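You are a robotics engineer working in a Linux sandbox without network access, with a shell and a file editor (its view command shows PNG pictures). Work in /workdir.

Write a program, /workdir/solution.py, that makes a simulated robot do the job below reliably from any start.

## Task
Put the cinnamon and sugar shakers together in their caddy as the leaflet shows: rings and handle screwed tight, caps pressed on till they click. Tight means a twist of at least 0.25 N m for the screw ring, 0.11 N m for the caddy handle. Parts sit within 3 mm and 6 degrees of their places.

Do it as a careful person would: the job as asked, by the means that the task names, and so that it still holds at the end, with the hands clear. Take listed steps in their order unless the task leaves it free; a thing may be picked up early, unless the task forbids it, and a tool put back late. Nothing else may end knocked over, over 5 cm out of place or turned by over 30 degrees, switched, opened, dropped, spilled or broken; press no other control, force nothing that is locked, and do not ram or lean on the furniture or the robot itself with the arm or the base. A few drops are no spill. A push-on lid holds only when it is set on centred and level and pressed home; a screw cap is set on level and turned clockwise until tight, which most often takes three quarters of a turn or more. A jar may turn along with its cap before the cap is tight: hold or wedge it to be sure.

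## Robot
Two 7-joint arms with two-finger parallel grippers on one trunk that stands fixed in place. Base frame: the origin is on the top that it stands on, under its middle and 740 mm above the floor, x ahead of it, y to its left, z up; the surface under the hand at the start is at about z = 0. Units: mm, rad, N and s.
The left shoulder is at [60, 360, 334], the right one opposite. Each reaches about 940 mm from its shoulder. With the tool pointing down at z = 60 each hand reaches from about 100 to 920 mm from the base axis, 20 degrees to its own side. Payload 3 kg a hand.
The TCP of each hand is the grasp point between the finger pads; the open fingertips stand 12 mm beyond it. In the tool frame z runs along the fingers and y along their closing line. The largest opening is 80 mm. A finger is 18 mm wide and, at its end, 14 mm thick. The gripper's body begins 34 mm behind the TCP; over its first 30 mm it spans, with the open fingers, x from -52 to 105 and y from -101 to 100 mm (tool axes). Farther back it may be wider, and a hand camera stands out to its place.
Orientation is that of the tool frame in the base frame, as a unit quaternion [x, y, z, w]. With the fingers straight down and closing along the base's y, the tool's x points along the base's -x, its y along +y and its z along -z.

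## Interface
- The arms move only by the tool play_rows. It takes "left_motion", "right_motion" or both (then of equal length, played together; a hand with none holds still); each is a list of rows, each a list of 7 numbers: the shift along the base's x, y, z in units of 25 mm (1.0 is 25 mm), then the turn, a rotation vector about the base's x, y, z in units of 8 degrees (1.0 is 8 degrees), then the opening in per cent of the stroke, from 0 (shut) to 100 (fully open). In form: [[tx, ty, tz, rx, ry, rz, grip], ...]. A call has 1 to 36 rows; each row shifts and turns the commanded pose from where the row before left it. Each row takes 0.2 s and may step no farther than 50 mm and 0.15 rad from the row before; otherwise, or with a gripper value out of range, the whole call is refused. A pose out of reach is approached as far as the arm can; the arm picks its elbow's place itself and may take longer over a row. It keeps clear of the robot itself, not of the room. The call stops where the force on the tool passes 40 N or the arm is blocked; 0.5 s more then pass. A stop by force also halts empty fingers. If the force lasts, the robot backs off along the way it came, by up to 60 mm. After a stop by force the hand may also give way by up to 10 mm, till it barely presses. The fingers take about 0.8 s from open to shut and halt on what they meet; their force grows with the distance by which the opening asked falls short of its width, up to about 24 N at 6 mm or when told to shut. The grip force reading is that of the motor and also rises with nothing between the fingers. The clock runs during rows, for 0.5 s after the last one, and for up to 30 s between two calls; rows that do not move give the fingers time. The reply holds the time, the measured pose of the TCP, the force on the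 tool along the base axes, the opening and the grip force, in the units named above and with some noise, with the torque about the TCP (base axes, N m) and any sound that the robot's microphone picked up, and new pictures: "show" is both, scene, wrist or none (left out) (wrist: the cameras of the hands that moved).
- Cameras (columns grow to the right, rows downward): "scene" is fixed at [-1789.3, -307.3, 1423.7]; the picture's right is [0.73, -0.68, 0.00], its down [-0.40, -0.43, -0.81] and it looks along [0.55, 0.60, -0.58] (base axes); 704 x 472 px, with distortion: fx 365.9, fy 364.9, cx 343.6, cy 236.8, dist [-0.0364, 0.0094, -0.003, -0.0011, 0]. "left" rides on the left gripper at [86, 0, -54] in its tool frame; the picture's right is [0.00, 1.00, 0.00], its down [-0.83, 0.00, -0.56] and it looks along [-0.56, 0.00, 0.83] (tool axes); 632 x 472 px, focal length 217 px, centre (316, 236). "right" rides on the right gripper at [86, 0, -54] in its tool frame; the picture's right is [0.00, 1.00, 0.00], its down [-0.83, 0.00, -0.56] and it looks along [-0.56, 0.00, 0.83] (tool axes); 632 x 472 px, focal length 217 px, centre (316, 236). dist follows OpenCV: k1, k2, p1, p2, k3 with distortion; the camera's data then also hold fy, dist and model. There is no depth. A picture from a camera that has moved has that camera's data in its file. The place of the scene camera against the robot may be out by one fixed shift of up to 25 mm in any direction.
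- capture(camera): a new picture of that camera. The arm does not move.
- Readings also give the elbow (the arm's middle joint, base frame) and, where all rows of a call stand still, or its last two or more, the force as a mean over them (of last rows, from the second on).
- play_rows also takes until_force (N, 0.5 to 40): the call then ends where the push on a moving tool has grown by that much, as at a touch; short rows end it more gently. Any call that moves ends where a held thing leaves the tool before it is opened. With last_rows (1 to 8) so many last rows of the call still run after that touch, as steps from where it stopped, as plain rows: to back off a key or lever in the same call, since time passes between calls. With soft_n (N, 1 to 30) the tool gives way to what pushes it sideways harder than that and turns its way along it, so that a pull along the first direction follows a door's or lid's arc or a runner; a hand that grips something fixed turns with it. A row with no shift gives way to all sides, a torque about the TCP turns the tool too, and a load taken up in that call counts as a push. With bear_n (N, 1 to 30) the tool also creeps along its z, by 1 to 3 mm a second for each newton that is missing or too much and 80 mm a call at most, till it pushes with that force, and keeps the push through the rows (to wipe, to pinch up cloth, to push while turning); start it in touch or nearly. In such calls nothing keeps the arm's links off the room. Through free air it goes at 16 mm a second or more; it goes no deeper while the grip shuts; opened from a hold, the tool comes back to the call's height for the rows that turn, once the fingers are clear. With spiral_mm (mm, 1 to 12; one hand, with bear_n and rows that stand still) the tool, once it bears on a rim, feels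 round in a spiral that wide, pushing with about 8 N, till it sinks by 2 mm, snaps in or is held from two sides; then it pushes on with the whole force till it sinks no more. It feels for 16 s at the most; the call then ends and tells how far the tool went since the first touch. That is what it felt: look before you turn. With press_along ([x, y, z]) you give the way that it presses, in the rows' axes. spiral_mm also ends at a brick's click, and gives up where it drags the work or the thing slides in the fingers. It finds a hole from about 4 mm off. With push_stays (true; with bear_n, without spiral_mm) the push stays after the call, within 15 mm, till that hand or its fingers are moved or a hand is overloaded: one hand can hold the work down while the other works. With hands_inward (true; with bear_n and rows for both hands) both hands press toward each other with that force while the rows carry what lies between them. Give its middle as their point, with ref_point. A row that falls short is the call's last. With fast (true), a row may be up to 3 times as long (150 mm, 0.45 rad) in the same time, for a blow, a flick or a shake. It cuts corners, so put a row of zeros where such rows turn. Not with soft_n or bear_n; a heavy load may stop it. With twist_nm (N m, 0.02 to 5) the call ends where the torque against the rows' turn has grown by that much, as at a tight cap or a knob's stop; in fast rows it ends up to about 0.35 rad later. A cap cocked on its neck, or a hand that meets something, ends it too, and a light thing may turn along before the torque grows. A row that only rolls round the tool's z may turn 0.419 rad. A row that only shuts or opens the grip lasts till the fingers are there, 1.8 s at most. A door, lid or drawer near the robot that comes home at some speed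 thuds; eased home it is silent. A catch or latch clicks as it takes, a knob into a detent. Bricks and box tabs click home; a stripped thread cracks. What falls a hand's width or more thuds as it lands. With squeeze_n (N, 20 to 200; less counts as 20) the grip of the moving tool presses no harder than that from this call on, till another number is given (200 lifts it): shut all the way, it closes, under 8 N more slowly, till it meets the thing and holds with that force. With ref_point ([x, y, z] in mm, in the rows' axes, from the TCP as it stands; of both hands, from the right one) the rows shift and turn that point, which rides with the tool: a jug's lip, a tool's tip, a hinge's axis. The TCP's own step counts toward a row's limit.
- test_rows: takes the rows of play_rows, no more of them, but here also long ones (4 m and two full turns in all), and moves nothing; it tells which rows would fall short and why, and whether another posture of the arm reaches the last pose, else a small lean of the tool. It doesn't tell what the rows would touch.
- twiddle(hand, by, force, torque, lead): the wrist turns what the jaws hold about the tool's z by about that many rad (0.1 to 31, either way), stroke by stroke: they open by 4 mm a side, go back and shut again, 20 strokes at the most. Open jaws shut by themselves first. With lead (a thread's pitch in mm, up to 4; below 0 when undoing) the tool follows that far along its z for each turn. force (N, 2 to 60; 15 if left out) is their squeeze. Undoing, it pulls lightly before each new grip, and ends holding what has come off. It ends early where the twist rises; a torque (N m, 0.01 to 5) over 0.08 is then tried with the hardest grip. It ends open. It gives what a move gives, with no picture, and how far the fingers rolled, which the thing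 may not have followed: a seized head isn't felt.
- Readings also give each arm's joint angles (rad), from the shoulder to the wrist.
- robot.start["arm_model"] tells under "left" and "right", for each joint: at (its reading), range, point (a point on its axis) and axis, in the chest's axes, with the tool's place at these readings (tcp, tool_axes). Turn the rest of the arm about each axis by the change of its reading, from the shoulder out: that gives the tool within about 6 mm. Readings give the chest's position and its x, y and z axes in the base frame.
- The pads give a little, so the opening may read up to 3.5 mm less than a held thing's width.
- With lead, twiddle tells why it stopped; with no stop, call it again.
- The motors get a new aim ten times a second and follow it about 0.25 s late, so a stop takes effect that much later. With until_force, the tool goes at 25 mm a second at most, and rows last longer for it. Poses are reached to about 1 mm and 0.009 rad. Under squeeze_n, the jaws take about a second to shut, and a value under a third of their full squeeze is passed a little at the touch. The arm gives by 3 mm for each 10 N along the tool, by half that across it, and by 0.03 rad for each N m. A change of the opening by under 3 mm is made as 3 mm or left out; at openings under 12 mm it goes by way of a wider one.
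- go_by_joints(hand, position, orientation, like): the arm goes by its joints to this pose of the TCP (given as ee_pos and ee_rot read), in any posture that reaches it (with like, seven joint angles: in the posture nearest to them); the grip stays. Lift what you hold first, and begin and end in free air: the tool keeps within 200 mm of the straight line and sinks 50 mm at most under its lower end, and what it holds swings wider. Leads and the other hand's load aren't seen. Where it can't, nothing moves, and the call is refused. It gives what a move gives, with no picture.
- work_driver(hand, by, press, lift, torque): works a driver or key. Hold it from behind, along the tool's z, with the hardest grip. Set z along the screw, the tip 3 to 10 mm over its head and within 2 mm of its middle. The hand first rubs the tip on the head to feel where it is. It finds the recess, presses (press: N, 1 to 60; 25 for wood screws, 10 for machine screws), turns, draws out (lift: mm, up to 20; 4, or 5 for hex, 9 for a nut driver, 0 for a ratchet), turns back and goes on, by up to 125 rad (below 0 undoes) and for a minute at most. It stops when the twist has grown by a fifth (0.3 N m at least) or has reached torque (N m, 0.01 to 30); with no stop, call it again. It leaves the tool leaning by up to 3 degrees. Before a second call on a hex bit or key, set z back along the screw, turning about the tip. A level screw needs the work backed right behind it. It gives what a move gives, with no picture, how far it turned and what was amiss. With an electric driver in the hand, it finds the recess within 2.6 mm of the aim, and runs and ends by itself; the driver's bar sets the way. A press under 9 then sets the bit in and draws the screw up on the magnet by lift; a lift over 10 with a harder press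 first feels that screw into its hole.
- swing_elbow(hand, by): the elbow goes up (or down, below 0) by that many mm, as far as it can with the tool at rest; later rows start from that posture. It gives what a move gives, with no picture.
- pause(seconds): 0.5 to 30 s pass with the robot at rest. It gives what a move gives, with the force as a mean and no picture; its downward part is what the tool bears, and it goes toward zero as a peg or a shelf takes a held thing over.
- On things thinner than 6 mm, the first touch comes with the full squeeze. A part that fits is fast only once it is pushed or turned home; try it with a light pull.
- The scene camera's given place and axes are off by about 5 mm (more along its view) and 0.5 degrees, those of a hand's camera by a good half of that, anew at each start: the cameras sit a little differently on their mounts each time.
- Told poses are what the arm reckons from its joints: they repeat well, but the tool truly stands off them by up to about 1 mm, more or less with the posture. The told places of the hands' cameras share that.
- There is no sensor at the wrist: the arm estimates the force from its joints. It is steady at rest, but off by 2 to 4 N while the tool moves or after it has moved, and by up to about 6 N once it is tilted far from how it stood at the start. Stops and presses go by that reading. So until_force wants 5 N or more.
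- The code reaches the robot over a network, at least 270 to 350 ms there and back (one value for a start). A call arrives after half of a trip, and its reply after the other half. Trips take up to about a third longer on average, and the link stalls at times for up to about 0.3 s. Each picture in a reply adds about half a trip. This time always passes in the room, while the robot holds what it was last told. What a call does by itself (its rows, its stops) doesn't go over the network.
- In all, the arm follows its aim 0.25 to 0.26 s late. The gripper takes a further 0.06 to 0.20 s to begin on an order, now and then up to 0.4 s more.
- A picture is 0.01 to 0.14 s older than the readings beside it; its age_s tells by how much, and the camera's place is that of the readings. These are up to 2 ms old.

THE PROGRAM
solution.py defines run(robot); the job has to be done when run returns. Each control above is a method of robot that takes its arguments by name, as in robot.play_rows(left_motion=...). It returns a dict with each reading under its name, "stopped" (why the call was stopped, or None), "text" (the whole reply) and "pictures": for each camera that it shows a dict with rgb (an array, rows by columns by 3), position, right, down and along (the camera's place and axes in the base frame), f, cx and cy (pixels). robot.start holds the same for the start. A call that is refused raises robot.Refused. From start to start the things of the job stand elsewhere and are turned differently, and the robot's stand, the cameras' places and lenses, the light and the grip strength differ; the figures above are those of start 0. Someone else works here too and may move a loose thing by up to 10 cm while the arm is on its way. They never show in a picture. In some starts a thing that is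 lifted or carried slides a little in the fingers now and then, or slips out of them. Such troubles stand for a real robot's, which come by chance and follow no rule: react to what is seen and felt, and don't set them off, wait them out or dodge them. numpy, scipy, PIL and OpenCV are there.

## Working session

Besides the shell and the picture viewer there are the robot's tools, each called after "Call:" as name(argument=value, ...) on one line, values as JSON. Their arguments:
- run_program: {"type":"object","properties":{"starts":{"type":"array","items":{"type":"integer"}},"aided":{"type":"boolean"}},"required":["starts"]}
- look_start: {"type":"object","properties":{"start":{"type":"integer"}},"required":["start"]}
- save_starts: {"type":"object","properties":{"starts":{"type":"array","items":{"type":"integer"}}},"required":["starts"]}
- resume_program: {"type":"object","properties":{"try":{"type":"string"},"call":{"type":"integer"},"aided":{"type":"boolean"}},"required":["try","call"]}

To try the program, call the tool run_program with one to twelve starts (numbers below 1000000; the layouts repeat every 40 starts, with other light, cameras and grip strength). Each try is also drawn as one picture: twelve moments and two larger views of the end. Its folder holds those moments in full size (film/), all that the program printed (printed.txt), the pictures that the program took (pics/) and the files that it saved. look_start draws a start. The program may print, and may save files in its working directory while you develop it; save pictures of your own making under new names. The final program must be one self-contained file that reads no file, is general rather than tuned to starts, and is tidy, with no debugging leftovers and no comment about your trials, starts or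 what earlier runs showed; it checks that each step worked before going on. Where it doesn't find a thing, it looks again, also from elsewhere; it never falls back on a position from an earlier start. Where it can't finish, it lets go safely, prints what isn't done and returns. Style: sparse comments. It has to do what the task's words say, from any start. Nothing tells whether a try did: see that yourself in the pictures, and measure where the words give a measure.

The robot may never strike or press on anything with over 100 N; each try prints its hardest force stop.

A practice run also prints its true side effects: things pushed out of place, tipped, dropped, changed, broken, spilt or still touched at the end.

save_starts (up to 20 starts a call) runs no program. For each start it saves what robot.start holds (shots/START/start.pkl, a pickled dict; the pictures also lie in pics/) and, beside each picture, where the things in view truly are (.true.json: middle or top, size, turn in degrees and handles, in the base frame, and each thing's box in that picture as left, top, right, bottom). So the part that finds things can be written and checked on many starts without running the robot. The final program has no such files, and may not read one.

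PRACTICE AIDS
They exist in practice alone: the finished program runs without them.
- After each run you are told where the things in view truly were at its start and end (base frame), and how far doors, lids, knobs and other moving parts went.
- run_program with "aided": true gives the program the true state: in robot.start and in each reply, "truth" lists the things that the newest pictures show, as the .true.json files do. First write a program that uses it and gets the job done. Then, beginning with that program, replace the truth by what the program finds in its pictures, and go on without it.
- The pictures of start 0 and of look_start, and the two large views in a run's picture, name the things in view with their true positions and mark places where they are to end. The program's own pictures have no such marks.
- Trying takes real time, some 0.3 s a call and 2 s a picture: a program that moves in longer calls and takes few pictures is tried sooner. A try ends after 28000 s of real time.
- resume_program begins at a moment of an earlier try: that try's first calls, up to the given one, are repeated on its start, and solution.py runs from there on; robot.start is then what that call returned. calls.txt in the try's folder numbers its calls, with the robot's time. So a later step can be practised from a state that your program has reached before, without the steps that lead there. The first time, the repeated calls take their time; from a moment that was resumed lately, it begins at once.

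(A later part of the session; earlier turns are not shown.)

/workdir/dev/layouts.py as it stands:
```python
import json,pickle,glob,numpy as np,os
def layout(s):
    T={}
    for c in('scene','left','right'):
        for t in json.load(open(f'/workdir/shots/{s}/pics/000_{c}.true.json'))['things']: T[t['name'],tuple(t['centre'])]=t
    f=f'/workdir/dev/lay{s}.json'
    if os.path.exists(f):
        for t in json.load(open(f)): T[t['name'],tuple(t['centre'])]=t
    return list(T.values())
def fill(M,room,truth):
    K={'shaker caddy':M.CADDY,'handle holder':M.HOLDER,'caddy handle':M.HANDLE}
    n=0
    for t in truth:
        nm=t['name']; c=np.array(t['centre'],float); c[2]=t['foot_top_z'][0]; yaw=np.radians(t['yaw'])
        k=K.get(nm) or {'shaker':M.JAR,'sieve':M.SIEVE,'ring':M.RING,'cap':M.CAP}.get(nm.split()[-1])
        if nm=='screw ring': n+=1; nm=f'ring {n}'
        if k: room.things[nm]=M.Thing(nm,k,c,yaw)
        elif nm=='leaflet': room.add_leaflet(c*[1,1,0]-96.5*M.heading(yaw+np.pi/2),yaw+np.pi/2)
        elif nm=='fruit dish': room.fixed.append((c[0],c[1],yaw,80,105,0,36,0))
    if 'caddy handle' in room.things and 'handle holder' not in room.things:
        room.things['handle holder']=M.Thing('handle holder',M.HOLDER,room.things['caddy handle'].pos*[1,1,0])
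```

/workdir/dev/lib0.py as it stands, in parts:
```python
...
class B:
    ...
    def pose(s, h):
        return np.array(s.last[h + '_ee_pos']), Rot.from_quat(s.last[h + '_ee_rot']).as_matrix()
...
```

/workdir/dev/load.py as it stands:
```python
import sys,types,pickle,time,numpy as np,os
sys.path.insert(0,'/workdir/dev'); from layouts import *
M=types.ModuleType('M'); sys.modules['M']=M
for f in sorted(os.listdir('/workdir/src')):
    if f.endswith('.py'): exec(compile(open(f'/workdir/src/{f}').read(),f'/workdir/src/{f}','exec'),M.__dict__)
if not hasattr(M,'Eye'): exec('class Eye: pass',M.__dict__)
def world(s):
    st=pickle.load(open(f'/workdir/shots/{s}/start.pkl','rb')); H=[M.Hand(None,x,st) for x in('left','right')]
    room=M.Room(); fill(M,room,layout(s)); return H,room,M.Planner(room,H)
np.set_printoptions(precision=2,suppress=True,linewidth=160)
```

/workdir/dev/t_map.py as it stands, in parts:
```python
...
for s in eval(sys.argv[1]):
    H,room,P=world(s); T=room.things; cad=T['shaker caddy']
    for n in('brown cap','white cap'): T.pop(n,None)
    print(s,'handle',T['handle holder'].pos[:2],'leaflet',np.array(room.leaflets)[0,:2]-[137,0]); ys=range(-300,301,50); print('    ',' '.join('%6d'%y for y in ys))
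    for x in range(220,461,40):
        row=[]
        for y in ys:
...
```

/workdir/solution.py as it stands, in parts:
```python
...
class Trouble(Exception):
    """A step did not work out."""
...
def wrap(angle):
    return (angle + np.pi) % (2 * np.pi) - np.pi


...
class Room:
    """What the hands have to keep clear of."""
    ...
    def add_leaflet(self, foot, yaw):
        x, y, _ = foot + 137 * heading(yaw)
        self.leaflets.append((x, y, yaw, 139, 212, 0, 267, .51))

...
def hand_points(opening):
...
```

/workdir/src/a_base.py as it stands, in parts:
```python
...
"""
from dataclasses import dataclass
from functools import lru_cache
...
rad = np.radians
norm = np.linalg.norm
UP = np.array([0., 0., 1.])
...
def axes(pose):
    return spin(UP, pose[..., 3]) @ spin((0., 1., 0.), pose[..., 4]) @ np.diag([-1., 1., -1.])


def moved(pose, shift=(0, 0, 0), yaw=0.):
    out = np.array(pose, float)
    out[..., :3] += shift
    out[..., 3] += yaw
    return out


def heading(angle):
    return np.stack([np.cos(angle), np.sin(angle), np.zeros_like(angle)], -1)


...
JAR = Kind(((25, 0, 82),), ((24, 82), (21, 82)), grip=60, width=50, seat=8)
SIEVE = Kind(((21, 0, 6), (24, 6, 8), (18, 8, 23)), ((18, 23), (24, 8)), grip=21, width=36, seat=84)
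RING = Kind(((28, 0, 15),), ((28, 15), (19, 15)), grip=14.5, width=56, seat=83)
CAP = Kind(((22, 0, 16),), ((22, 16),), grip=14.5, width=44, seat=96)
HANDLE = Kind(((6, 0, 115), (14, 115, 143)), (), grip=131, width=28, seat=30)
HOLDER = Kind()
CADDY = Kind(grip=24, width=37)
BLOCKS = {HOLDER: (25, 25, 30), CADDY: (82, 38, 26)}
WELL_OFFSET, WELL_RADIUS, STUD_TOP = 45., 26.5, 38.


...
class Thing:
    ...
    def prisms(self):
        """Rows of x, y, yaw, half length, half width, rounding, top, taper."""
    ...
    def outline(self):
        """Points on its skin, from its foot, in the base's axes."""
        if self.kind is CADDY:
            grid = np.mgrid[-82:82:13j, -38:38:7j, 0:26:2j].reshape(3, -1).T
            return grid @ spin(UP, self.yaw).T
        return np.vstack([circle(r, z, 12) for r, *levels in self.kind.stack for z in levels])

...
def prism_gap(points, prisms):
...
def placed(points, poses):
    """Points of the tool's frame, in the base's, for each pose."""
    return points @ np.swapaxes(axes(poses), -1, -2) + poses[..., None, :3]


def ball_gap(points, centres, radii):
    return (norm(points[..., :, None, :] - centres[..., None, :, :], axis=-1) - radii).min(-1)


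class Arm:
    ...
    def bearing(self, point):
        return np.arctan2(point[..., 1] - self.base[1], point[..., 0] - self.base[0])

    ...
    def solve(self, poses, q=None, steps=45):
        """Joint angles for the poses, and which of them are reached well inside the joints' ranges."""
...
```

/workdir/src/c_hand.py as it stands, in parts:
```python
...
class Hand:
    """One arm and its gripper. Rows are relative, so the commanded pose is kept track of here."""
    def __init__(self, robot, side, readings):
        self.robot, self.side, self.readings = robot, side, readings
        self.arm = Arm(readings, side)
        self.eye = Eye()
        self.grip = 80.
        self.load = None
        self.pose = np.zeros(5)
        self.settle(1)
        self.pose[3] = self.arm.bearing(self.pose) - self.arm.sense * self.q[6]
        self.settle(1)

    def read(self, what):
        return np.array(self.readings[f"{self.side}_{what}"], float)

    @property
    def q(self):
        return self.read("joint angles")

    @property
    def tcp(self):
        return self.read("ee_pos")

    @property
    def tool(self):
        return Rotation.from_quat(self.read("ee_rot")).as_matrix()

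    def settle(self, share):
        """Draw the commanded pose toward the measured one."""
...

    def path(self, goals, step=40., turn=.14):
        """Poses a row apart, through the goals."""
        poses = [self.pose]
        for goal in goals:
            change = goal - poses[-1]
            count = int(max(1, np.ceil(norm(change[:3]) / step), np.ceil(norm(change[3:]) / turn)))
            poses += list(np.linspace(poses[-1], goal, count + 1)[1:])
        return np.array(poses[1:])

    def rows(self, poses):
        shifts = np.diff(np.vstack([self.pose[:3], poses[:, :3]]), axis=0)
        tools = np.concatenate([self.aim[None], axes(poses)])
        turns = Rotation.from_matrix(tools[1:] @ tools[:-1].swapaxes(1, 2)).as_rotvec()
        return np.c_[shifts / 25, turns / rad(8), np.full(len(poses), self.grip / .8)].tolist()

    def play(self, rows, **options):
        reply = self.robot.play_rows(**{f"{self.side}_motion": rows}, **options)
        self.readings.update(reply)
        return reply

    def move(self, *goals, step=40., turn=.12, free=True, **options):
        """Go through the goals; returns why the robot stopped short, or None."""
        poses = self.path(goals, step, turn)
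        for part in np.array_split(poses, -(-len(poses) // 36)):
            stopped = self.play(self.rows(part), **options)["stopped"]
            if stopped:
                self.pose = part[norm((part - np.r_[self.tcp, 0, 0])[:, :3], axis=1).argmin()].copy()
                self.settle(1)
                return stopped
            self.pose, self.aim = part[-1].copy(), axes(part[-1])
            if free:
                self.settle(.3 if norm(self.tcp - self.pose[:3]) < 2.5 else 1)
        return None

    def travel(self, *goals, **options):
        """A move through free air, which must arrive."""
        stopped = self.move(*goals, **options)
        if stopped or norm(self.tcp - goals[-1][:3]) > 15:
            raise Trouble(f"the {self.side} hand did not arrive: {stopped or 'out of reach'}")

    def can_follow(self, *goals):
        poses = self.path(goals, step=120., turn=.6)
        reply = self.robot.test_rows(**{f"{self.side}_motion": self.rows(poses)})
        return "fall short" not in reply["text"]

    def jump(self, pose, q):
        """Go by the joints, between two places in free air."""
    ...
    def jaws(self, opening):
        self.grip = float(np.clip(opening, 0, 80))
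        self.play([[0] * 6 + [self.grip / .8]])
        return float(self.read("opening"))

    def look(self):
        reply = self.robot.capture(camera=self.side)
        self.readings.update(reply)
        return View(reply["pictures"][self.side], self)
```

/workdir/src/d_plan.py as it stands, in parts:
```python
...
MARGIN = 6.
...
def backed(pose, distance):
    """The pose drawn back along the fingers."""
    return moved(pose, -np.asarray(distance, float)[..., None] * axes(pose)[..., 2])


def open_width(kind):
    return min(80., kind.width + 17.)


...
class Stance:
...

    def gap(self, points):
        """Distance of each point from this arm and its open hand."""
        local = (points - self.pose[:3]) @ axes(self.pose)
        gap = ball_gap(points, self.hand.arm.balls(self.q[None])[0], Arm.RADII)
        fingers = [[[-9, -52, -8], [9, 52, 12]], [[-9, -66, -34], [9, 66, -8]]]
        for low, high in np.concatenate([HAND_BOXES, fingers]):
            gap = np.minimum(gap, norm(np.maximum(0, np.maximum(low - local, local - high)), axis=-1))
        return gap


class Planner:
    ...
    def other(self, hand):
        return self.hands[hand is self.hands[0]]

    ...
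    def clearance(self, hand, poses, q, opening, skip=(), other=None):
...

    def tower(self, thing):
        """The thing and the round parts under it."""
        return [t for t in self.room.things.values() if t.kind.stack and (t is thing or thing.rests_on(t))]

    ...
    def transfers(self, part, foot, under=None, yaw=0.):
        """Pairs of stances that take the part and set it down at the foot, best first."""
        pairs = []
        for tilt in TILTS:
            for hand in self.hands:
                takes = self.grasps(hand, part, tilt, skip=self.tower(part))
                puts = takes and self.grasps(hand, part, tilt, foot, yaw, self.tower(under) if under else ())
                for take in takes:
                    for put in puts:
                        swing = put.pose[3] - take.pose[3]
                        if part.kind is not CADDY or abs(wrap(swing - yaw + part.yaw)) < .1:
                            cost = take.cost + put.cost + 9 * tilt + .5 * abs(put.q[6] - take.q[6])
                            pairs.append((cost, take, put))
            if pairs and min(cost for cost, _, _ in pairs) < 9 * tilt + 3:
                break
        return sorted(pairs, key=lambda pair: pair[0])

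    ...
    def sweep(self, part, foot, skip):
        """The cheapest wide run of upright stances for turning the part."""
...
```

```bash
cd /workdir && python3 - <<'E'
s=open('src/d_plan.py').read()
s=s.replace('''def open_width(kind):''','''def raised(hand, pose, height):
    """Places at that height to go up to: toward easy reach, back along the fingers, straight up."""
    rise = max(0., height - pose[2])
    out = (pose[:3] - hand.arm.base) * [1, 1, 0]
    wrist = norm((out - 150 * axes(pose)[:, 2])[:2])
    easier = out / norm(out) * np.clip(np.clip(wrist, 360, 640) - wrist, -rise, rise)
    ways = [moved(pose, rise * UP + easier), moved(pose, rise * UP)]
    return ways + [backed(pose, rise / np.cos(pose[4]))] if 0 < abs(pose[4]) < .9 else ways


def open_width(kind):''')
s=s.replace('''    def tower(self, thing):''','''    def is_clear(self, hand, goals, q, opening, margin, skip=(), other=None, load=None):
        """Whether the arm, from the posture q at the first goal, can pass through the others."""
        poses = np.vstack([goals[0], spaced(goals, 22., .2)])
        seeds = np.tile(q, (len(poses), 1))
        swing = hand.arm.bearing(poses) - hand.arm.bearing(poses[0])
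        seeds[:, 0] += hand.arm.sense * swing
        seeds[:, 6] += hand.arm.sense * (swing - poses[:, 3] + poses[0, 3])
        q, ok = hand.arm.solve(poses, seeds, steps=25)
        if not ok.all() or self.clearance(hand, poses, q, opening, skip, other).min() < margin:
            return False
        return load is None or self.room.gap(placed(load, poses), skip).min() > margin

    def ascent(self, stance, pose, skip=(), other=None):
        """A free place high over the pose, from which the arm may go by its joints."""
        for top in raised(stance.hand, pose, 400 if pose[4] > .9 else 335):
            if self.is_clear(stance.hand, [pose, top], stance.q, 72., MARGIN, skip, other):
                return top
        return None

    def carry(self, take, start, goal, part, load):
        """The lowest free way from start to goal with the part in hand, round the arm's base."""
        hand, arm = take.hand, take.hand.arm
        for height in np.arange(max(start[2], goal[2]), 380, 40):
            for first, last in zip(raised(hand, start, height), raised(hand, goal, height)):
                arc = np.linspace(first, last, 7)
                reach = np.linspace(*[norm((p[:3] - arm.base)[:2]) for p in (first, last)], 7)
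                arc[:, :3] = (arm.base + height * UP
                              + reach[:, None] * heading(np.linspace(arm.bearing(first), arm.bearing(last), 7)))
                if (self.is_clear(hand, arc, take.q + swung(arm, take.pose, first), part.kind.width, 16, [part],
                                  load=load)
                        and self.is_clear(hand, [start, first], take.q, part.kind.width, 4, [part], load=load)
                        and self.is_clear(hand, [last, goal], take.q + swung(arm, take.pose, last),
                                          part.kind.width, 4, [part], load=load)):
                    return [*arc, goal]
        return None

    def tower(self, thing):''')
s=s.replace('''        seeds = np.tile(q, (len(poses), 1))
        swing = hand.arm.bearing(poses) - hand.arm.bearing(poses[0])
        seeds[:, 0] += hand.arm.sense * swing
        seeds[:, 6] += hand.arm.sense * (swing - poses[:, 3] + poses[0, 3])
        q, ok = hand.arm.solve(poses, seeds, steps=25)
''','''        q, ok = hand.arm.solve(poses, stance.guess(poses), steps=25)
''')
s=s.replace('''    def is_clear(self, hand, goals, q, opening, margin, skip=(), other=None, load=None):
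        """Whether the arm, from the posture q at the first goal, can pass through the others."""
        poses = np.vstack([goals[0], spaced(goals, 22., .2)])''','''    def is_clear(self, stance, goals, opening, margin, skip=(), other=None, load=None):
        """Whether the arm, in a posture like the stance's, can pass through the goals."""
        hand, poses = stance.hand, np.vstack([goals[0], spaced(goals, 22., .2)])''')
s=s.replace("self.is_clear(stance.hand, [pose, top], stance.q, 72., MARGIN, skip, other)","self.is_clear(stance, [pose, top], 72., MARGIN, skip, other)")
a=s.index("                if (self.is_clear(hand, arc"); b=s.index("                    return [*arc, goal]")
s=s[:a]+'''                legs = ((arc, 16), ([start, first], 4), ([last, goal], 4))
                if all(self.is_clear(take, leg, part.kind.width, margin, [part], load=load) for leg, margin in legs):
'''+s[b:]
s=s.replace('''    def gap(self, points):
        """Distance of each point from this arm''','''    def guess(self, poses):
        """Joint angles near to those for other poses."""
        arm, q = self.hand.arm, np.tile(self.q, (len(poses), 1))
        swing = arm.bearing(poses) - arm.bearing(self.pose)
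        q[:, 0] += arm.sense * swing
        q[:, 6] += arm.sense * (swing - poses[:, 3] + self.pose[3])
        return q

    def gap(self, points):
        """Distance of each point from this arm''')
s+='''
    def imagine(self, things):
        planner = copy(self)
        planner.room = copy(self.room)
        planner.room.things = {t.name: t for t in things}
        return planner

    def station_cost(self, caddy):
        """How hard both rings would be to tighten with the caddy standing so."""
        things = [caddy] + [t for t in self.room.things.values() if t.kind in (HANDLE, HOLDER)]
        towers = []
        for side in (-1, 1):
            well = caddy.pos + side * WELL_OFFSET * heading(caddy.yaw)
            towers.append([Thing(f"{side} {n}", kind, well + UP * foot)
                           for n, (kind, foot) in enumerate(((JAR, JAR.seat), (SIEVE, SIEVE.seat), (RING, RING_HOME)))])
        planner, worst = self.imagine(things + towers[0] + towers[1]), 0.
        for tower in towers:
            duets = planner.duets(tower[0], tower)
            if len(duets) < 2 or not planner.sweep(tower[2], tower[2].pos, tower):
                return np.inf
            worst = max(worst, duets[1][0])
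        return worst

    def stations(self, caddy):
        """Places for the caddy that leave both hands room, with the parts that lie in the way."""
        loose = [t for t in self.room.things.values() if t.kind in (JAR, SIEVE, RING, CAP)]
        firm = self.imagine(t for t in self.room.things.values() if t.kind in (HANDLE, HOLDER))
        handle = self.room.things["handle"].pos
        trials, ranks = [], []
        for x, y, yaw in np.mgrid[260:470:20, -340:350:20, 0:180:20].reshape(3, -1).T:
            trial = Thing("caddy", CADDY, np.array([x, y, 0.]), rad(yaw))
            rim = trial.pos + trial.outline()
            if firm.room.gap(rim).min() < 25:
                continue
            gaps = prism_gap(np.array([t.pos for t in loose]), trial.prisms()) - [t.kind.width / 2 for t in loose]
            in_way = [t for t, gap in zip(loose, gaps) if gap < (24 if t.kind is SIEVE else 18)]
            trials.append((trial, in_way))
            ranks.append(5 * len(in_way) + max(0, 340 - x) / 20 + abs(y) / 200 + 2 * abs(np.cos(trial.yaw))
                         + max(0, 260 - norm(trial.pos - handle)) / 20
                         + max(0, 90 - prism_gap(rim, self.room.leaflets).min()) / 25)
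        ranks, found = np.array(ranks), []
        places = np.array([[*t.pos[:2], 60 * np.cos(2 * t.yaw), 60 * np.sin(2 * t.yaw)] for t, _ in trials])
        for count in range(70):
            best = ranks.argmin()
            trial, in_way = trials[best]
            cost = self.station_cost(trial) + 4 * len(in_way)
            ranks += np.maximum(0, 1 - norm(places - places[best], axis=1) / 70) * (3 if cost > 30 else 1)
            ranks[best] = np.inf
            if np.isfinite(cost):
                found.append((cost, trial, in_way))
            if found and min(f[0] for f in found) < 7 + count / 5:
                break
        return [f[1:] for f in sorted(found, key=lambda f: f[0])]

    def free_spots(self, part, avoid):
        """Places on the table where the part can be set aside, away from the points to avoid."""
        feet = np.mgrid[150:520:15., -450:560:15., 0:1].reshape(3, -1).T
        radius = part.kind.stack[0][0]
        gap = self.room.gap(feet + UP, [part])
        if len(avoid):
            gap = np.minimum(gap, ball_gap(feet, avoid * [1, 1, 0], 10.))
        easy = np.abs([norm(feet - hand.arm.base, axis=1) - 520 for hand in self.hands])
        rank = (np.maximum(0, 75 - gap + radius) + np.maximum(0, easy - 170).sum(0) / 8
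                + norm(feet - part.pos, axis=1) / 30)
        rank[gap < radius + 14] = np.inf
        spots = []
        while len(spots) < 8 and np.isfinite(rank.min()):
            spots.append(feet[rank.argmin()])
            rank[norm(feet - spots[-1], axis=1) < 50] = np.inf
        return spots
'''
open('src/d_plan.py','w').write(s)
s=open('src/a_base.py').read()
s=s.replace("from dataclasses import","from copy import copy\nfrom dataclasses import")
s=s.replace("WELL_OFFSET, WELL_RADIUS, STUD_TOP = 45., 26.5, 38.","WELL_OFFSET, WELL_RADIUS, STUD_TOP = 45., 26.5, 38.\nRING_HOME, RING_PITCH, HANDLE_PITCH = 78.5, 3., 1.25")
s=s.replace('''def heading(angle):''','''def spaced(goals, step, turn):
    """Poses at most a step and a turn apart that lead from the first goal through the others."""
    poses = []
    for start, goal in zip(goals, goals[1:]):
        count = max(1, np.ceil(norm(goal[:3] - start[:3]) / step), np.ceil(norm(goal[3:] - start[3:]) / turn))
        poses += list(np.linspace(start, goal, int(count) + 1)[1:])
    return np.array(poses)


def heading(angle):''')
open('src/a_base.py','w').write(s)
s=open('src/c_hand.py').read()
a=s.index("    def path(self"); b=s.index("    def rows(self")
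s=s[:a]+s[b:]
s=s.replace("self.path(goals, step, turn)","spaced([self.pose, *goals], step, turn)").replace("self.path(goals, step=120., turn=.6)","spaced([self.pose, *goals], 150., .8)")
open('src/c_hand.py','w').write(s)
s=open('dev/layouts.py').read()
s=s.replace("""    if 'caddy handle' in room.things and 'handle holder' not in room.things:
        room.things['handle holder']=M.Thing('handle holder',M.HOLDER,room.things['caddy handle'].pos*[1,1,0])""","""    T=room.things
    if 'caddy handle' in T and 'handle holder' not in T: T['handle holder']=M.Thing('handle holder',M.HOLDER,T['caddy handle'].pos*[1,1,0])
    if 'caddy handle' not in T and 'handle holder' in T: T['caddy handle']=M.Thing('caddy handle',M.HANDLE,T['handle holder'].pos+[0,0,5])
    for a,b in(('caddy handle','handle'),('handle holder','holder'),('shaker caddy','caddy')):
        if a in T: T[b]=T.pop(a); T[b].name=b""")
open('dev/layouts.py','w').write(s)
E
cat > dev/t_station.py <<'E'
import sys; sys.path.insert(0,'/workdir/dev')
from load import *
for s in eval(sys.argv[1]):
    t0=time.time(); H,room,P=world(s); cad=room.things['caddy']
    if 'handle' not in room.things: continue
    c=P.station_cost(cad)
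    if c<9: print(s,'stay %.0f'%c,flush=True); continue
    st=P.stations(cad)
    if not st: print(s,'NONE'); continue
    t,way=st[0]
    for w in way: room.things.pop(w.name)
    tr=[P.transfers(cad,t.pos,yaw=t.yaw+k) for k in(0,np.pi)]; tr=sorted(tr[0]+tr[1],key=lambda p:p[0])
    print(s,'%.0f'%c,t.pos[:2].astype(int),round(np.degrees(t.yaw)),'%.0f'%P.station_cost(t),[w.name for w in way],(tr[0][1].hand.side[0],round(np.degrees(tr[0][1].pose[4])),round(tr[0][0])) if tr else 'NOMOVE','%.0fs'%(time.time()-t0),flush=True)
E
(OMP_NUM_THREADS=1 timeout 550 python3 dev/t_station.py "range(20)" > /tmp/a.txt 2>&1 & OMP_NUM_THREADS=1 timeout 550 python3 dev/t_station.py "range(20,40)" > /tmp/b.txt 2>&1; wait); cat /tmp/a.txt /tmp/b.txt
```

```text
0 inf [400  80] 80 8 [] ('l', 0, 3) 8s
1 inf [ 340 -340] 60 6 [] ('l', 0, 3) 6s
2 11 [360 -40] 80 6 [] ('l', 0, 1) 6s
3 inf [ 340 -140] 80 7 [] ('l', 0, 0) 10s
4 inf [ 340 -340] 20 6 [] ('l', 0, 1) 7s
5 inf [340 -80] 80 7 [] ('r', 0, 6) 9s
6 inf [360 -40] 80 6 [] ('l', 0, 1) 9s
7 inf [340  80] 100 7 [] ('r', 0, 1) 6s
9 inf [ 400 -280] 80 6 [] ('l', 0, 1) 5s
10 inf [ 460 -320] 80 8 [] ('l', 0, 6) 9s
11 inf [340 100] 100 7 [] ('r', 0, 4) 8s
12 inf [ 340 -100] 80 7 [] NOMOVE 9s
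13 inf [360 -40] 80 6 [] ('r', 0, 3) 9s
14 inf [340 -40] 120 7 [] ('l', 0, 1) 6s
15 11 [340 -80] 80 7 [] NOMOVE 7s
17 inf [380 180] 80 8 [] ('l', 0, 2) 8s
19 11 [360 -80] 100 8 [] ('l', 0, 1) 13s
20 inf [ 440 -300] 80 7 [] ('r', 30, 5) 8s
21 inf [340  80] 100 7 [] ('r', 0, 1) 7s
22 inf [460 340] 20 8 [] ('l', 0, 7) 6s
23 inf [ 300 -100] 160 7 [] ('l', 0, 1) 10s
24 inf [380  20] 140 6 [] ('r', 0, 0) 10s
25 13 [ 340 -160] 80 7 [] ('l', 0, 1) 10s
26 inf [420 -80] 100 6 [] ('r', 15, 3) 6s
27 inf [ 400 -220] 80 6 [] ('r', 15, 4) 6s
28 15 [400 -60] 100 7 [] ('l', 0, 0) 14s
29 inf [ 380 -120] 80 5 [] ('l', 0, 2) 6s
30 inf [ 340 -260] 60 7 [] ('l', 30, 6) 5s
31 inf [ 340 -240] 100 8 [] ('l', 15, 6) 10s
32 inf [360 -60] 80 6 [] ('l', 0, 1) 8s
33 inf [300 -40] 120 8 [] ('l', 0, 1) 15s
34 13 [320 -20] 60 7 [] NOMOVE 12s
35 inf [340 -80] 80 7 [] ('l', 0, 4) 5s
36 inf [360  60] 100 6 [] ('r', 0, 1) 7s
37 11 [340 -40] 120 7 [] ('l', 0, 0) 11s
38 inf [340  40] 100 8 [] ('r', 0, 0) 8s
39 inf [320  40] 140 6 [] ('r', 15, 2) 11s
```

```bash
cd /workdir && python3 - <<'E'
s=open('src/d_plan.py').read()
s=s.replace("+ abs(y) / 200 + 2 * abs","+ abs(y) / 90 + 2 * abs")
s=s.replace("cost = self.station_cost(trial) + 4 * len(in_way)","cost = self.station_cost(trial) + 3 * len(in_way) + max(0, abs(trial.pos[1]) - 120) / 50")
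s=s.replace('''        loose = [t for t in self.room.things.values() if t.kind in (JAR, SIEVE, RING, CAP)]
        firm = self.imagine(t for t in self.room.things.values() if t.kind in (HANDLE, HOLDER))
''','''        loose = self.loose()
        firm = self.without([caddy, *loose])
''')
s=s.replace('''    def station_cost(self, caddy):''','''    def without(self, things):
        return self.imagine(t for t in self.room.things.values() if t not in things)

    def loose(self):
        return [t for t in self.room.things.values() if t.kind in (JAR, SIEVE, RING, CAP) and t.on is None]

    def in_way(self, points, but=None):
        return [t for t in self.loose() if t is not but and prism_gap(points, t.prisms()).min() < MARGIN + 3]

    def station_cost(self, caddy):''')
s=s.replace('''            gaps = prism_gap(np.array([t.pos for t in loose]), trial.prisms()) - [t.kind.width / 2 for t in loose]
            in_way = [t for t, gap in zip(loose, gaps) if gap < (24 if t.kind is SIEVE else 18)]''','''            gaps = prism_gap(np.array([t.pos for t in loose]), trial.prisms())
            in_way = [t for t, gap in zip(loose, gaps) if gap < (58 if t.kind is JAR else 44)]''')
s=s.replace("if part.kind is not CADDY or abs(wrap(swing - yaw + part.yaw)) < .1:","if part.kind is not CADDY or abs(np.sin(swing - yaw + part.yaw)) < .1:")
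open('src/d_plan.py','w').write(s)
s=open('src/c_hand.py').read()
s=s.replace('''        self.readings.update(reply)
        return reply

    def move(''','''        self.readings.update(reply)
        self.heard_click |= any(line.startswith("heard") and ("snap" in line or "click" in line)
                                for line in reply["text"].splitlines())
        return reply

    def still(self, count, **options):
        return self.play([[0] * 6 + [self.grip / .8]] * count, **options)

    def move(''')
s=s.replace('''        self.play([[0] * 6 + [self.grip / .8]])
        return float(self.read("opening"))''','''        self.still(1)
        return self.opening''')
s=s.replace('''    @property
    def tool(self):''','''    @property
    def opening(self):
        return float(self.read("opening"))

    @property
    def tool(self):''')
s=s.replace("        self.load = None\n","        self.load = None\n        self.heard_click = False\n")
open('src/c_hand.py','w').write(s)
E
cat > src/f_job.py <<'E'


# ---------------------------------------------------------------- the job

@dataclass
class Load:
    """A part in the jaws: its foot and its upright axis in the tool's frame."""
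    part: Thing
    foot: np.ndarray
    axis: np.ndarray
    yaw: float = 0.

    @property
    def tilt(self):
        """The tool's tilt at which the part stands upright."""
        return np.arctan2(self.axis[0], -self.axis[2])

    def points(self):
        upright = np.array([0, 0, 0, self.yaw, self.tilt])
        return self.part.outline() @ axes(upright) + self.foot


class Job(Looker):
    def take_stance(self, stance, pose, opening, skip=(), other=None):
        """Bring the empty hand to the pose, from which it can go on to the stance."""
        hand = stance.hand
        top = self.planner.ascent(stance, pose, skip, other)
        if top is None:
            return False
        if other is None:
            self.park(self.planner.other(hand))
        self.withdraw(hand)
        q, _ = hand.arm.solve(top[None], stance.guess(top[None]))
        hand.grip = opening
        if not (hand.jump(top, q[0]) and hand.can_follow(pose, stance.pose)):
            return False
        hand.travel(pose)
        return True

    def seat(self, part, under):
        """Where the part's foot belongs."""
        if part.kind is JAR:
            side = 1 if part.name.startswith("sugar") else -1
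            return under.pos + side * WELL_OFFSET * heading(under.yaw) + JAR.seat * UP
        return np.r_[under.pos[:2], part.kind.seat]

    def ways(self, part, foot, under=None, yaw=0.):
        """Workable ways to bring the part there: the stances at both ends and the way between."""
        for _, take, put in self.planner.transfers(part, foot, under, yaw)[:24]:
            load = self.grasped(part, take.pose[:3], axes(take.pose), take.pose[3])
            hover = backed(put.pose, 100 / np.cos(put.pose[4]))
            way = self.planner.carry(take, moved(take.pose, 40 * UP), hover, part, load.points())
            if way:
                yield take, put, way

    @staticmethod
    def grasped(part, tcp, tool, yaw):
        return Load(part, (part.pos - tcp) @ tool * [1, 0, 1], UP @ tool * [1, 0, 1], yaw)

    def set_aside(self, part, avoid=(), depth=0):
        for spot in self.planner.free_spots(part, avoid):
            if next(self.ways(part, spot), None):
                return self.bring(part, spot=spot, depth=depth + 1)
        if depth < 2:
            for spot in self.planner.free_spots(part, avoid)[:2]:
                if self.clear_for(part, spot, depth=depth):
                    return self.bring(part, spot=spot, depth=depth + 1)
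        raise Trouble(f"no way to move the {part.name}")

    def clear_for(self, part, foot, under=None, yaw=0., depth=0):
        """Move the loose parts aside that keep the hand from bringing this one there."""
        bare = self.planner.without([t for t in self.planner.loose() if t is not part])
        options = []
        for cost, take, put in bare.transfers(part, foot, under, yaw)[:40]:
            poses = np.array([take.pose, put.pose, backed(take.pose, 40.)])
            points = placed(hand_points(open_width(part.kind)), poses).reshape(-1, 3)
            in_way = self.planner.in_way(points, part)
            options.append((cost + 6 * len(in_way), in_way, points))
        _, in_way, points = min(options, key=lambda option: option[0], default=(0, [], None))
        for thing in in_way:
            self.set_aside(thing, np.vstack([points, foot + part.outline()]), depth + 1)
        return bool(in_way)

    def bring(self, part, under=None, spot=None, yaw=0., depth=0):
        """Take the part and set it in its seat on another, or at a spot on the table."""
        reason = "it could not be reached"
        for attempt in range(7):
            try:
                if attempt and not self.find_again(part):
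                    raise Trouble(f"the {part.name} is not to be seen")
                foot = self.seat(part, under) if under else spot
                plan = next((way for way in self.ways(part, foot, under, yaw) if self.reach(part, *way)), None)
                if plan:
                    if self.grasp(part, plan[0]) and self.deliver(part, under, foot, *plan[1:]):
                        return
                elif depth > 2 or not self.clear_for(part, foot, under, yaw, depth):
                    if not under or depth > 2:
                        break
                    self.set_aside(part, depth=depth)
            except Trouble as trouble:
                reason = str(trouble)
                print(f"{part.name}: {reason}")
                self.recover()
        raise Trouble(f"the {part.name} is not in its place: {reason}")

    def reach(self, part, take, put, way):
        hover = backed(take.pose, 70.)
        return (self.take_stance(take, hover, open_width(part.kind))
                and take.hand.can_follow(take.pose, moved(take.pose, 40 * UP), way[0], way[3], *way[-2:], put.pose))

    def grasp(self, part, take):
        """Look once more, then close the jaws on the part; False if it has gone elsewhere."""
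        hand, expected, yaw = take.hand, part.pos.copy(), part.yaw
        if not self.spot(hand, part):
            return False
        turned = wrap(part.yaw - yaw) if part.kind is CADDY else 0.
        pose = moved(take.pose, part.pos - expected, turned)
        if (norm(part.pos - expected) > 12 or abs(turned) > .15 or not self.planner.is_clear(
                take, [backed(pose, 70.), pose], open_width(part.kind), 3, self.planner.tower(part) + [part])):
            return False
        hand.travel(backed(pose, 48.))
        if hand.move(pose, step=5, until_force=8) and (hand.move(pose, step=2, until_force=8)
                                                       and norm(hand.tcp - pose[:3]) > 2):
            raise Trouble("the fingers met something on the way down")
        if abs(hand.jaws(0) + 1 - part.kind.width) > 3.5:
            raise Trouble(f"the jaws closed at {hand.opening:.0f} mm")
        hand.load = self.grasped(part, hand.tcp, hand.tool, hand.pose[3])
        part.on = None
        return True

    def check_load(self, hand):
        part = hand.load.part
        part.pos = (hand.tcp + hand.tool @ hand.load.foot) * [1, 1, 0]
        if abs(hand.opening + 1 - part.kind.width) > 4:
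            hand.load = None
            raise Trouble("it slipped out of the fingers")

    def deliver(self, part, under, foot, put, way):
        hand = put.hand
        for goals, step in (([moved(hand.pose, 40 * UP)], 10), (way, 24)):
            stopped = hand.move(*goals, step=step, turn=.1)
            self.check_load(hand)
            if stopped:
                raise Trouble(stopped)
        for _ in range(3):
            self.inspect(hand, under)
            if under:
                if norm(self.seat(part, under) - foot) > 15:
                    raise Trouble(f"the {under.name} has moved")
                foot = self.seat(part, under)
            if self.lower(hand, foot, put.pose[3], search=under is not None):
                break
            hand.travel(moved(hand.pose, 45 * UP), way[-1], step=12)
            self.check_load(hand)
        else:
            raise Trouble("it does not go into its seat")
        self.release(hand, foot)
        part.on = under
        return self.spot(hand, part) and (under is None or norm(part.pos - self.seat(part, under)) < 4)

    def lower(self, hand, foot, yaw, search=False):
        """Lower the load until it touches; True if its foot is then at that height."""
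        load = hand.load
        pose = np.r_[0, 0, 0, yaw, load.tilt]
        pose[:3] = foot - axes(pose) @ load.foot
        free = {JAR: 28, SIEVE: 14, RING: 32, CAP: 19, HANDLE: 16}[load.part.kind] if search else 12
        hand.travel(np.r_[pose[:2], max(hand.pose[2], pose[2] + free), pose[3:]], moved(pose, free * UP), step=14)
        self.check_load(hand)
        for _ in range(2):
            hand.move(moved(pose, -5 * UP), step=1.6, until_force=6, free=False)
            if hand.tcp[2] < pose[2] + 2:
                return hand.tcp[2] > pose[2] - 3 or not search
        if search:
            hand.still(3, bear_n=8, spiral_mm=4, press_along=[0, 0, -1])
            hand.settle(1)
        self.check_load(hand)
        return -3 < hand.tcp[2] - pose[2] < 2

    def release(self, hand, foot):
        load, hand.load = hand.load, None
        load.part.pos = np.r_[(hand.tcp + hand.tool @ load.foot)[:2], foot[2]]
        load.part.yaw += hand.pose[3] - load.yaw
        hand.jaws(open_width(load.part.kind))
        hand.travel(backed(hand.pose, 70.), step=18)

    def recover(self):
        """Set down whatever is held and draw the hands back."""
        for hand in self.hands:
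            if hand.load:
                raise Trouble("still holding")
            if hand.pose[2] < 200:
                hand.jaws(max(hand.grip, min(80, hand.opening + 16)))
                hand.move(backed(hand.pose, 70.), step=18)

    def place_caddy(self):
        """Both hands need room round the shakers later; move the caddy while it is empty."""
        caddy = self.things["caddy"]
        for _ in range(3):
            if self.planner.station_cost(caddy) < 11:
                return
            stations = self.planner.stations(caddy)
            if not stations:
                return
            station, in_way = stations[0]
            outline = station.pos + 1.3 * station.outline()
            for thing in in_way:
                self.set_aside(thing, outline)
            self.bring(caddy, spot=station.pos, yaw=station.yaw)

    def stroke(self, hand, part, start, angle, pitch):
        """Grip, turn clockwise, let go; returns the angle turned."""
        hand.travel(start, turn=.145)
        if abs(hand.jaws(0) + 1 - part.kind.width) > 3.5:
            raise Trouble(f"the jaws missed the {part.name}")
        pressed = moved(start, -1.5 * UP)
        hand.move(pressed, moved(pressed, -pitch * angle / (2 * np.pi) * UP, -angle), twist_nm=.5, free=False)
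        hand.jaws(part.kind.width + 12)
        return start[3] - hand.pose[3]

    def run_down(self, ring):
        """Spin the ring down its thread with one hand."""
        tower = self.planner.tower(ring)
        run = self.planner.sweep(ring, ring.pos - 2 * UP, tower)
        if not (run and self.take_stance(run[0], backed(run[0].pose, 70.), 68.)):
            raise Trouble("no room to turn the ring")
        hand, window = run[0].hand, run[0].pose[3] - run[-1].pose[3]
        if not self.spot(hand, ring):
            raise Trouble("the ring is not to be seen")
        start, turned = np.r_[ring.pos[:2], ring.pos[2] + 12, run[0].pose[3:]], 0.
        hand.travel(backed(start, 30.))
        hand.move(start, step=5, until_force=8)
        while turned < rad(640):
            angle = self.stroke(hand, ring, moved(start, -min(4.5, RING_PITCH * turned / (2 * np.pi)) * UP), window,
                                RING_PITCH)
            if angle < window / 2:
                break
            turned += angle
        hand.travel(backed(hand.pose, 70.), step=18)
        ring.pos[2] = RING_HOME
        self.spot(hand, ring)

    def tighten(self, ring):
        """Hold the shaker with one hand and turn its ring tight with the other."""
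        tower = self.planner.tower(ring)
        jar = next(t for t in tower if t.kind is JAR)
        jar.pos[:2] = ring.pos[:2]
        duets = self.planner.duets(jar, tower)
        if not duets:
            for _, hold, run in self.planner.without(self.planner.loose()).duets(jar, tower)[:1]:
                points = placed(hand_points(72.), np.array([s.pose for s in (hold, *run)])).reshape(-1, 3)
                for thing in self.planner.in_way(points):
                    self.set_aside(thing, points)
            duets = self.planner.duets(jar, tower)
        for _, hold, run in duets[:6]:
            holder, turner = hold.hand, run[0].hand
            if not self.take_stance(hold, moved(hold.pose, 70 * UP), 76.):
                continue
            if holder.move(hold.pose, step=5, until_force=9):
                holder.move(hold.pose, step=3, until_force=9)
            if (norm(holder.tcp - hold.pose[:3]) < 3
                    and self.take_stance(run[0], backed(run[0].pose, 70.), 70., tower, hold)):
                break
            holder.travel(moved(holder.pose, 70 * UP), step=18)
        else:
            raise Trouble("no room for both hands at the shaker")
        if turner.move(run[0].pose, step=5, until_force=9):
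            turner.move(run[0].pose, step=3, until_force=9)
        if abs(holder.jaws(0) + 1 - JAR.width) > 3.5:
            raise Trouble("the jaws missed the shaker")
        self.twist(holder, turner, run)
        holder.jaws(76)
        turner.travel(backed(turner.pose, 70.), step=18)
        self.withdraw(turner, hold)
        self.park(turner)
        holder.travel(moved(holder.pose, 70 * UP), step=18)

    def twist(self, holder, turner, run):
        for _ in range(12):
            turner.travel(run[0].pose)
            turner.jaws(0)
            log("grip", holder.read("ft_torque"), turner.read("ft_torque"), holder.read("wrist_force"), turner.read("wrist_force"), turner.opening, holder.opening)
            turner.still(3); log("rest", holder.read("ft_torque"), turner.read("ft_torque"))
            stopped = turner.move(run[-1].pose, turn=.02, twist_nm=.4, free=False)
            log("turn", np.degrees(run[0].pose[3] - turner.pose[3]).round(1), holder.read("ft_torque"), turner.read("ft_torque"), stopped)
            if stopped:
                for _ in range(3):
                    turner.move(moved(turner.pose, yaw=-rad(1.2)), free=False)
                    log("more", holder.read("ft_torque"), turner.read("ft_torque"))
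            turner.jaws(68)
            log("open", holder.read("ft_torque"), turner.read("ft_torque"))
            if stopped:
                return

    def press(self, cap):
        """Push the cap home with the closed fingertips."""
        point = cap.pos + 28 * UP
        stances = [s for hand in self.hands
                   for s in self.planner.stances(hand, point, [0], 0., self.planner.tower(cap))]
        for stance in sorted(stances, key=lambda s: s.cost + 3 * (s.hand.pose[2] > 300))[:4]:
            hand = stance.hand
            if self.take_stance(stance, backed(stance.pose, 70.), 60.) and self.spot(hand, cap):
                break
        else:
            raise Trouble(f"no way to press the {cap.name}")
        pose = np.r_[cap.pos[:2], point[2], stance.pose[3:]]
        hand.jaws(0)
        hand.travel(moved(pose, 9 * UP), step=18)
        hand.move(moved(pose, -5 * UP), step=1.6, until_force=6, free=False)
        log("touch", hand.tcp, hand.heard_click)
        reply = hand.still(14, bear_n=29)
        log("press", hand.tcp, hand.read("wrist_force"), hand.heard_click, reply["stopped"])
        hand.travel(moved(hand.pose, 70 * UP), step=18)
        hand.jaws(60)

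    def screw_handle(self, handle):
        point = handle.pos + HANDLE.grip * UP
        stances = [s for hand in self.hands for s in self.planner.stances(hand, point, [0], 45., [handle])]
        for stance in sorted(stances, key=lambda s: s.cost + abs(s.q[6] + .8))[:4]:
            hand = stance.hand
            if self.take_stance(stance, backed(stance.pose, 70.), 48.) and self.spot(hand, handle):
                break
        else:
            raise Trouble("no way to turn the handle")
        pose = np.r_[handle.pos + HANDLE.grip * UP, stance.pose[3:]]
        hand.travel(backed(pose, 35.))
        hand.move(pose, step=5, until_force=8)
        for _ in range(3):
            log("before", hand.tcp, hand.q)
            reply = self.robot.twiddle(hand=hand.side, by=30, force=15, torque=.16, lead=HANDLE_PITCH)
            self.readings.update(reply)
            hand.settle(1)
            log("twiddle", hand.tcp, hand.q, hand.opening, [l for l in reply["text"].splitlines() if not l.startswith(("left_", "right_", "chest", "head", "time"))])
            if "twist" in reply["text"]:
                break
        hand.jaws(0)
        hand.move(moved(hand.pose, -5 * UP), free=False)
        log("grip", hand.read("ft_torque"), hand.read("wrist_force"))
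        stopped = hand.move(moved(hand.pose, yaw=-rad(25)), turn=.02, twist_nm=.3, free=False)
        log("turn", hand.read("ft_torque"), hand.read("wrist_force"), stopped)
        for _ in range(2):
            hand.move(moved(hand.pose, yaw=-rad(1.2)), free=False)
            log("more", hand.read("ft_torque"))
        hand.jaws(48)
        log("open", hand.read("ft_torque"))
        hand.travel(backed(hand.pose, 70.), step=18)
        self.spot(hand, handle)

    def assemble(self):
        self.survey()
        self.place_caddy()
        things, caddy = self.things, self.things["caddy"]
        tops = [caddy, caddy]
        for names in PARTS:
            for side, name in enumerate(names):
                part = things[name]
                self.bring(part, tops[side])
                tops[side] = part
                if part.kind is RING:
                    self.run_down(part)
                elif part.kind is CAP:
                    self.press(part)
            for part in tops:
                if part.kind is RING:
                    self.tighten(part)
        self.bring(things["handle"], caddy)
        self.screw_handle(things["handle"])


def run(robot):
    job = Job(robot)
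    try:
        job.assemble()
    except Trouble as trouble:
        print(f"Not finished: {trouble}")
        job.recover()
    for hand in job.hands:
        job.park(hand)
E
cat > src/e_look.py <<'E'


# ---------------------------------------------------------------- looking about

PARTS = (("cinnamon shaker", "sugar shaker"), ("gold sieve", "silver sieve"),
         ("first ring", "second ring"), ("brown cap", "white cap"))


class Looker:
    def __init__(self, robot):
        self.robot, self.readings = robot, dict(robot.start)
        self.hands = [Hand(robot, side, self.readings) for side in ("left", "right")]
        self.room = Room()
        self.things = self.room.things
        self.planner = Planner(self.room, self.hands)

    def withdraw(self, hand, other=None):
        """Raise the empty hand to where it may go by its joints."""
        if hand.pose[2] < (395 if hand.pose[4] > .9 else 325):
            top = self.planner.ascent(Stance(hand, hand.pose, hand.q), hand.pose, other=other)
            hand.move(raised(hand, hand.pose, 400)[0] if top is None else top)

    def park(self, hand):
        rest = self.planner.parked[hand]
        if norm(hand.pose[:3] - rest.pose[:3]) > 20:
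            self.withdraw(hand)
            if not hand.jump(rest.pose, rest.q):
                hand.travel(moved(hand.pose, 60 * UP), rest.pose)
E
cat > dev/aid.py <<'E'


class Eye: pass
class View:
    def __init__(s,pic,hand): s.pic=pic; s.hand=hand
NAMES={'shaker caddy':('caddy',CADDY),'handle holder':('holder',HOLDER),'caddy handle':('handle',HANDLE)}
def _foot(t):
    return np.array([*t['centre'][:2],t['foot_top_z'][0]],float)
def _true(job,thing):
    nm='screw ring' if thing.kind is RING else {v[0]:k for k,v in NAMES.items()}.get(thing.name,thing.name)
    c=[t for t in job.readings['truth'] if t['name']==nm]
    if thing.kind is RING:
        o=next(t for t in job.things.values() if t.kind is RING and t is not thing)
        c=[t for t in c if norm(_foot(t)[:2]-o.pos[:2])>12]
    return min(c,key=lambda t:norm(_foot(t)-thing.pos),default=None)
def _survey(job):
    seen={}
    def snap(h,name):
        h.look(); PICS[-1]['name']=name
        for t in job.readings['truth']: seen[t['name'],tuple(t['centre'])]=t
    for h in job.hands: h.travel(np.r_[h.pose[:2],380,h.pose[3:]])
    for h in job.hands: job.park(h)
    for h,ys in((job.hands[1],(-350,-120)),(job.hands[0],(110,340,570))):
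        for i,y in enumerate(ys):
            for x,t in((390,24),(230,34))[::1-2*(i%2)]:
                p=np.array([0,0,0,0,rad(t)]); p[:3]=np.array([x,y,350.])-axes(p)@[86,0,-54]
                if x==390 and i==0:
                    top=moved(p,(0,0,70)); h.jump(top,h.arm.solve(top[None])[0][0])
                h.travel(p,step=48); snap(h,f'{x}_{y}')
        job.park(h)
    C=np.mean([t['centre'] for t in seen.values() if any(k in t['name'] for k in('shaker','sieve','ring','cap','handle'))],0)
    for h in job.hands:
        sg=-h.arm.sense; p=np.array([330,sg*min(sg*C[1]+60,60),200,0,0]); b=h.arm.bearing(p)
        for i,d in enumerate((1.5,0,-1.5,-3.0)):
            p[3]=b+sg*d
            if i==0:
                top=moved(p,(0,0,135)); h.jump(top,h.arm.solve(top[None])[0][0])
            h.travel(p,turn=.145); snap(h,f'cal{h.side}{i}')
        job.park(h)
    rings=list(PARTS[2])
    for t in seen.values():
        nm=t['name']; yaw=rad(t['yaw']); kind={'shaker':JAR,'sieve':SIEVE,'ring':RING,'cap':CAP}.get(nm.split()[-1])
        if nm in NAMES: nm,kind=NAMES[nm]
        if kind is RING:
            if not rings: continue
            nm=rings.pop(0)
        if kind: job.things[nm]=Thing(nm,kind,_foot(t),yaw)
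        elif nm=='leaflet': job.room.add_leaflet(_foot(t)-96.5*heading(yaw+np.pi/2),yaw+np.pi/2)
        elif nm=='fruit dish': job.room.fixed.append((*t['centre'][:2],yaw,80,105,0,36,0))
    if 'holder' not in job.things: job.things['holder']=Thing('holder',HOLDER,job.things['handle'].pos*[1,1,0])
def _update(job,held=None):
    for th in job.things.values():
        t=_true(job,th)
        if t and th is not held:
            if norm(_foot(t)[:2]-th.pos[:2])>5: log('MOVED',th.name,th.pos,'->',t['centre'],t['tilt'])
            th.pos=_foot(t); th.yaw=rad(t['yaw'])
def _spot(job,hand,thing):
    hand.look(); PICS[-1]['name']='spot '+thing.name; _update(job); t=_true(job,thing)
    log('spot',thing.name,t and (t['centre'],t['foot_top_z'],t['tilt']))
    return t is not None and t['tilt']<5
def _inspect(job,hand,under):
    part=hand.load.part; hand.look(); PICS[-1]['name']='inspect '+part.name
    part.pos=hand.tcp+hand.tool@hand.load.foot; _update(job,part); t=_true(job,part)
    f=(_foot(t)-hand.tcp)@hand.tool*[1,0,1]
    log('inspect',part.name,'slide',(f-hand.load.foot).round(1),'tilt',t['tilt'], 'SLID' if norm(f-hand.load.foot)>2 or t['tilt']>2 else '')
    if norm(f-hand.load.foot)>2: hand.load.foot=f
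def _find(job,thing):
    h=min(job.hands,key=lambda h:h.pose[2]); return _spot(job,h,thing)
Looker.survey=_survey; Looker.spot=_spot; Looker.inspect=_inspect; Looker.find_again=_find
E
cat > dev/logs.py <<'E'


import pickle, time, traceback
PICS=[]; _f=open('log.txt','w'); _calls=[0]; _J=[]
np.set_printoptions(precision=2,suppress=True,linewidth=200)
def log(*a):
    _f.write(f"[{_calls[0]}] "+' '.join(map(str,a))+'\n'); _f.flush()
_print=print
def print(*a): log('PRINT',*a); _print(*a)
class _Spy:
    def __init__(s,r): s.r=r; s.start=r.start; s.Refused=r.Refused
    def __getattr__(s,n):
        def f(**k):
            _calls[0]+=1
            try: r=getattr(s.r,n)(**k)
            except s.r.Refused as e: log('REFUSED',n,e); raise
            ex=[l for l in r['text'].splitlines() if l.startswith('heard')]
            if n=='test_rows' and 'fall short' in r['text']: log('TEST',r['text'][:300])
            if n!='test_rows' and (r.get('stopped') or ex):
                h='left' if 'left_motion' in k or k.get('hand')=='left' else 'right'
                log('  ',n,h,r[h+'_ee_pos'],r[h+'_wrist_force'],(r.get('stopped') or '')[:110],ex)
            if k.get('spiral_mm'): log('SPIRAL',[l for l in r['text'].splitlines() if not l.startswith(("left_","right_","chest","head","time"))])
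            if n=='capture':
                h=k['camera']; hd=next(x for x in _J[0].hands if x.side==h)
                PICS.append(dict(name='',call=_calls[0],hand=h,pic=r['pictures'][h],pose=(np.array(r[h+'_ee_pos']),Rotation.from_quat(r[h+'_ee_rot']).as_matrix()),opening=r[h+'_opening'],truth=r.get('truth'),
                    load=hd.load and (hd.load.part.name,hd.load.foot.copy(),hd.load.axis.copy()),things={t.name:(t.pos.copy(),t.yaw,t.on and t.on.name) for t in _J[0].things.values()}))
            return r
        return f
def _trace(cls,name):
    g=getattr(cls,name)
    def f(self,*a,**k):
        d=lambda x: x.name if isinstance(x,Thing) else f'{x.hand.side}:{x.pose[:3].round()} y{np.degrees(x.pose[3]):.0f} t{np.degrees(x.pose[4]):.0f}' if isinstance(x,Stance) else str(x) if isinstance(x,np.ndarray) and x.size==3 else ''
        log(name.upper(),*[d(x) for x in a],*[d(x) for x in k.values()]); return g(self,*a,**k)
    setattr(cls,name,f)
for _n in('bring','set_aside','grasp','deliver','run_down','tighten','press','screw_handle','take_stance','recover'): _trace(Job,_n)
_init=Job.__init__
def _i(self,r): _J.append(self); _init(self,r)
Job.__init__=_i
_run=run
def run(robot):
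    t=time.process_time()
    try: _run(_Spy(robot))
    except Exception: log(traceback.format_exc()); _print(traceback.format_exc()[-700:])
    finally:
        pickle.dump(PICS,open('log.pkl','wb')); log('cpu',time.process_time()-t)
E
cat > mk.sh <<'E'
#!/bin/bash
# mk.sh aid | log | final
cd /workdir
case $1 in aid) X="dev/aid.py dev/logs.py";; log) X="dev/logs.py";; *) X="";; esac
cat src/*.py $X > solution.py && python3 -m py_compile solution.py
E
chmod +x mk.sh; ./mk.sh aid
```

```text
(no output)
```

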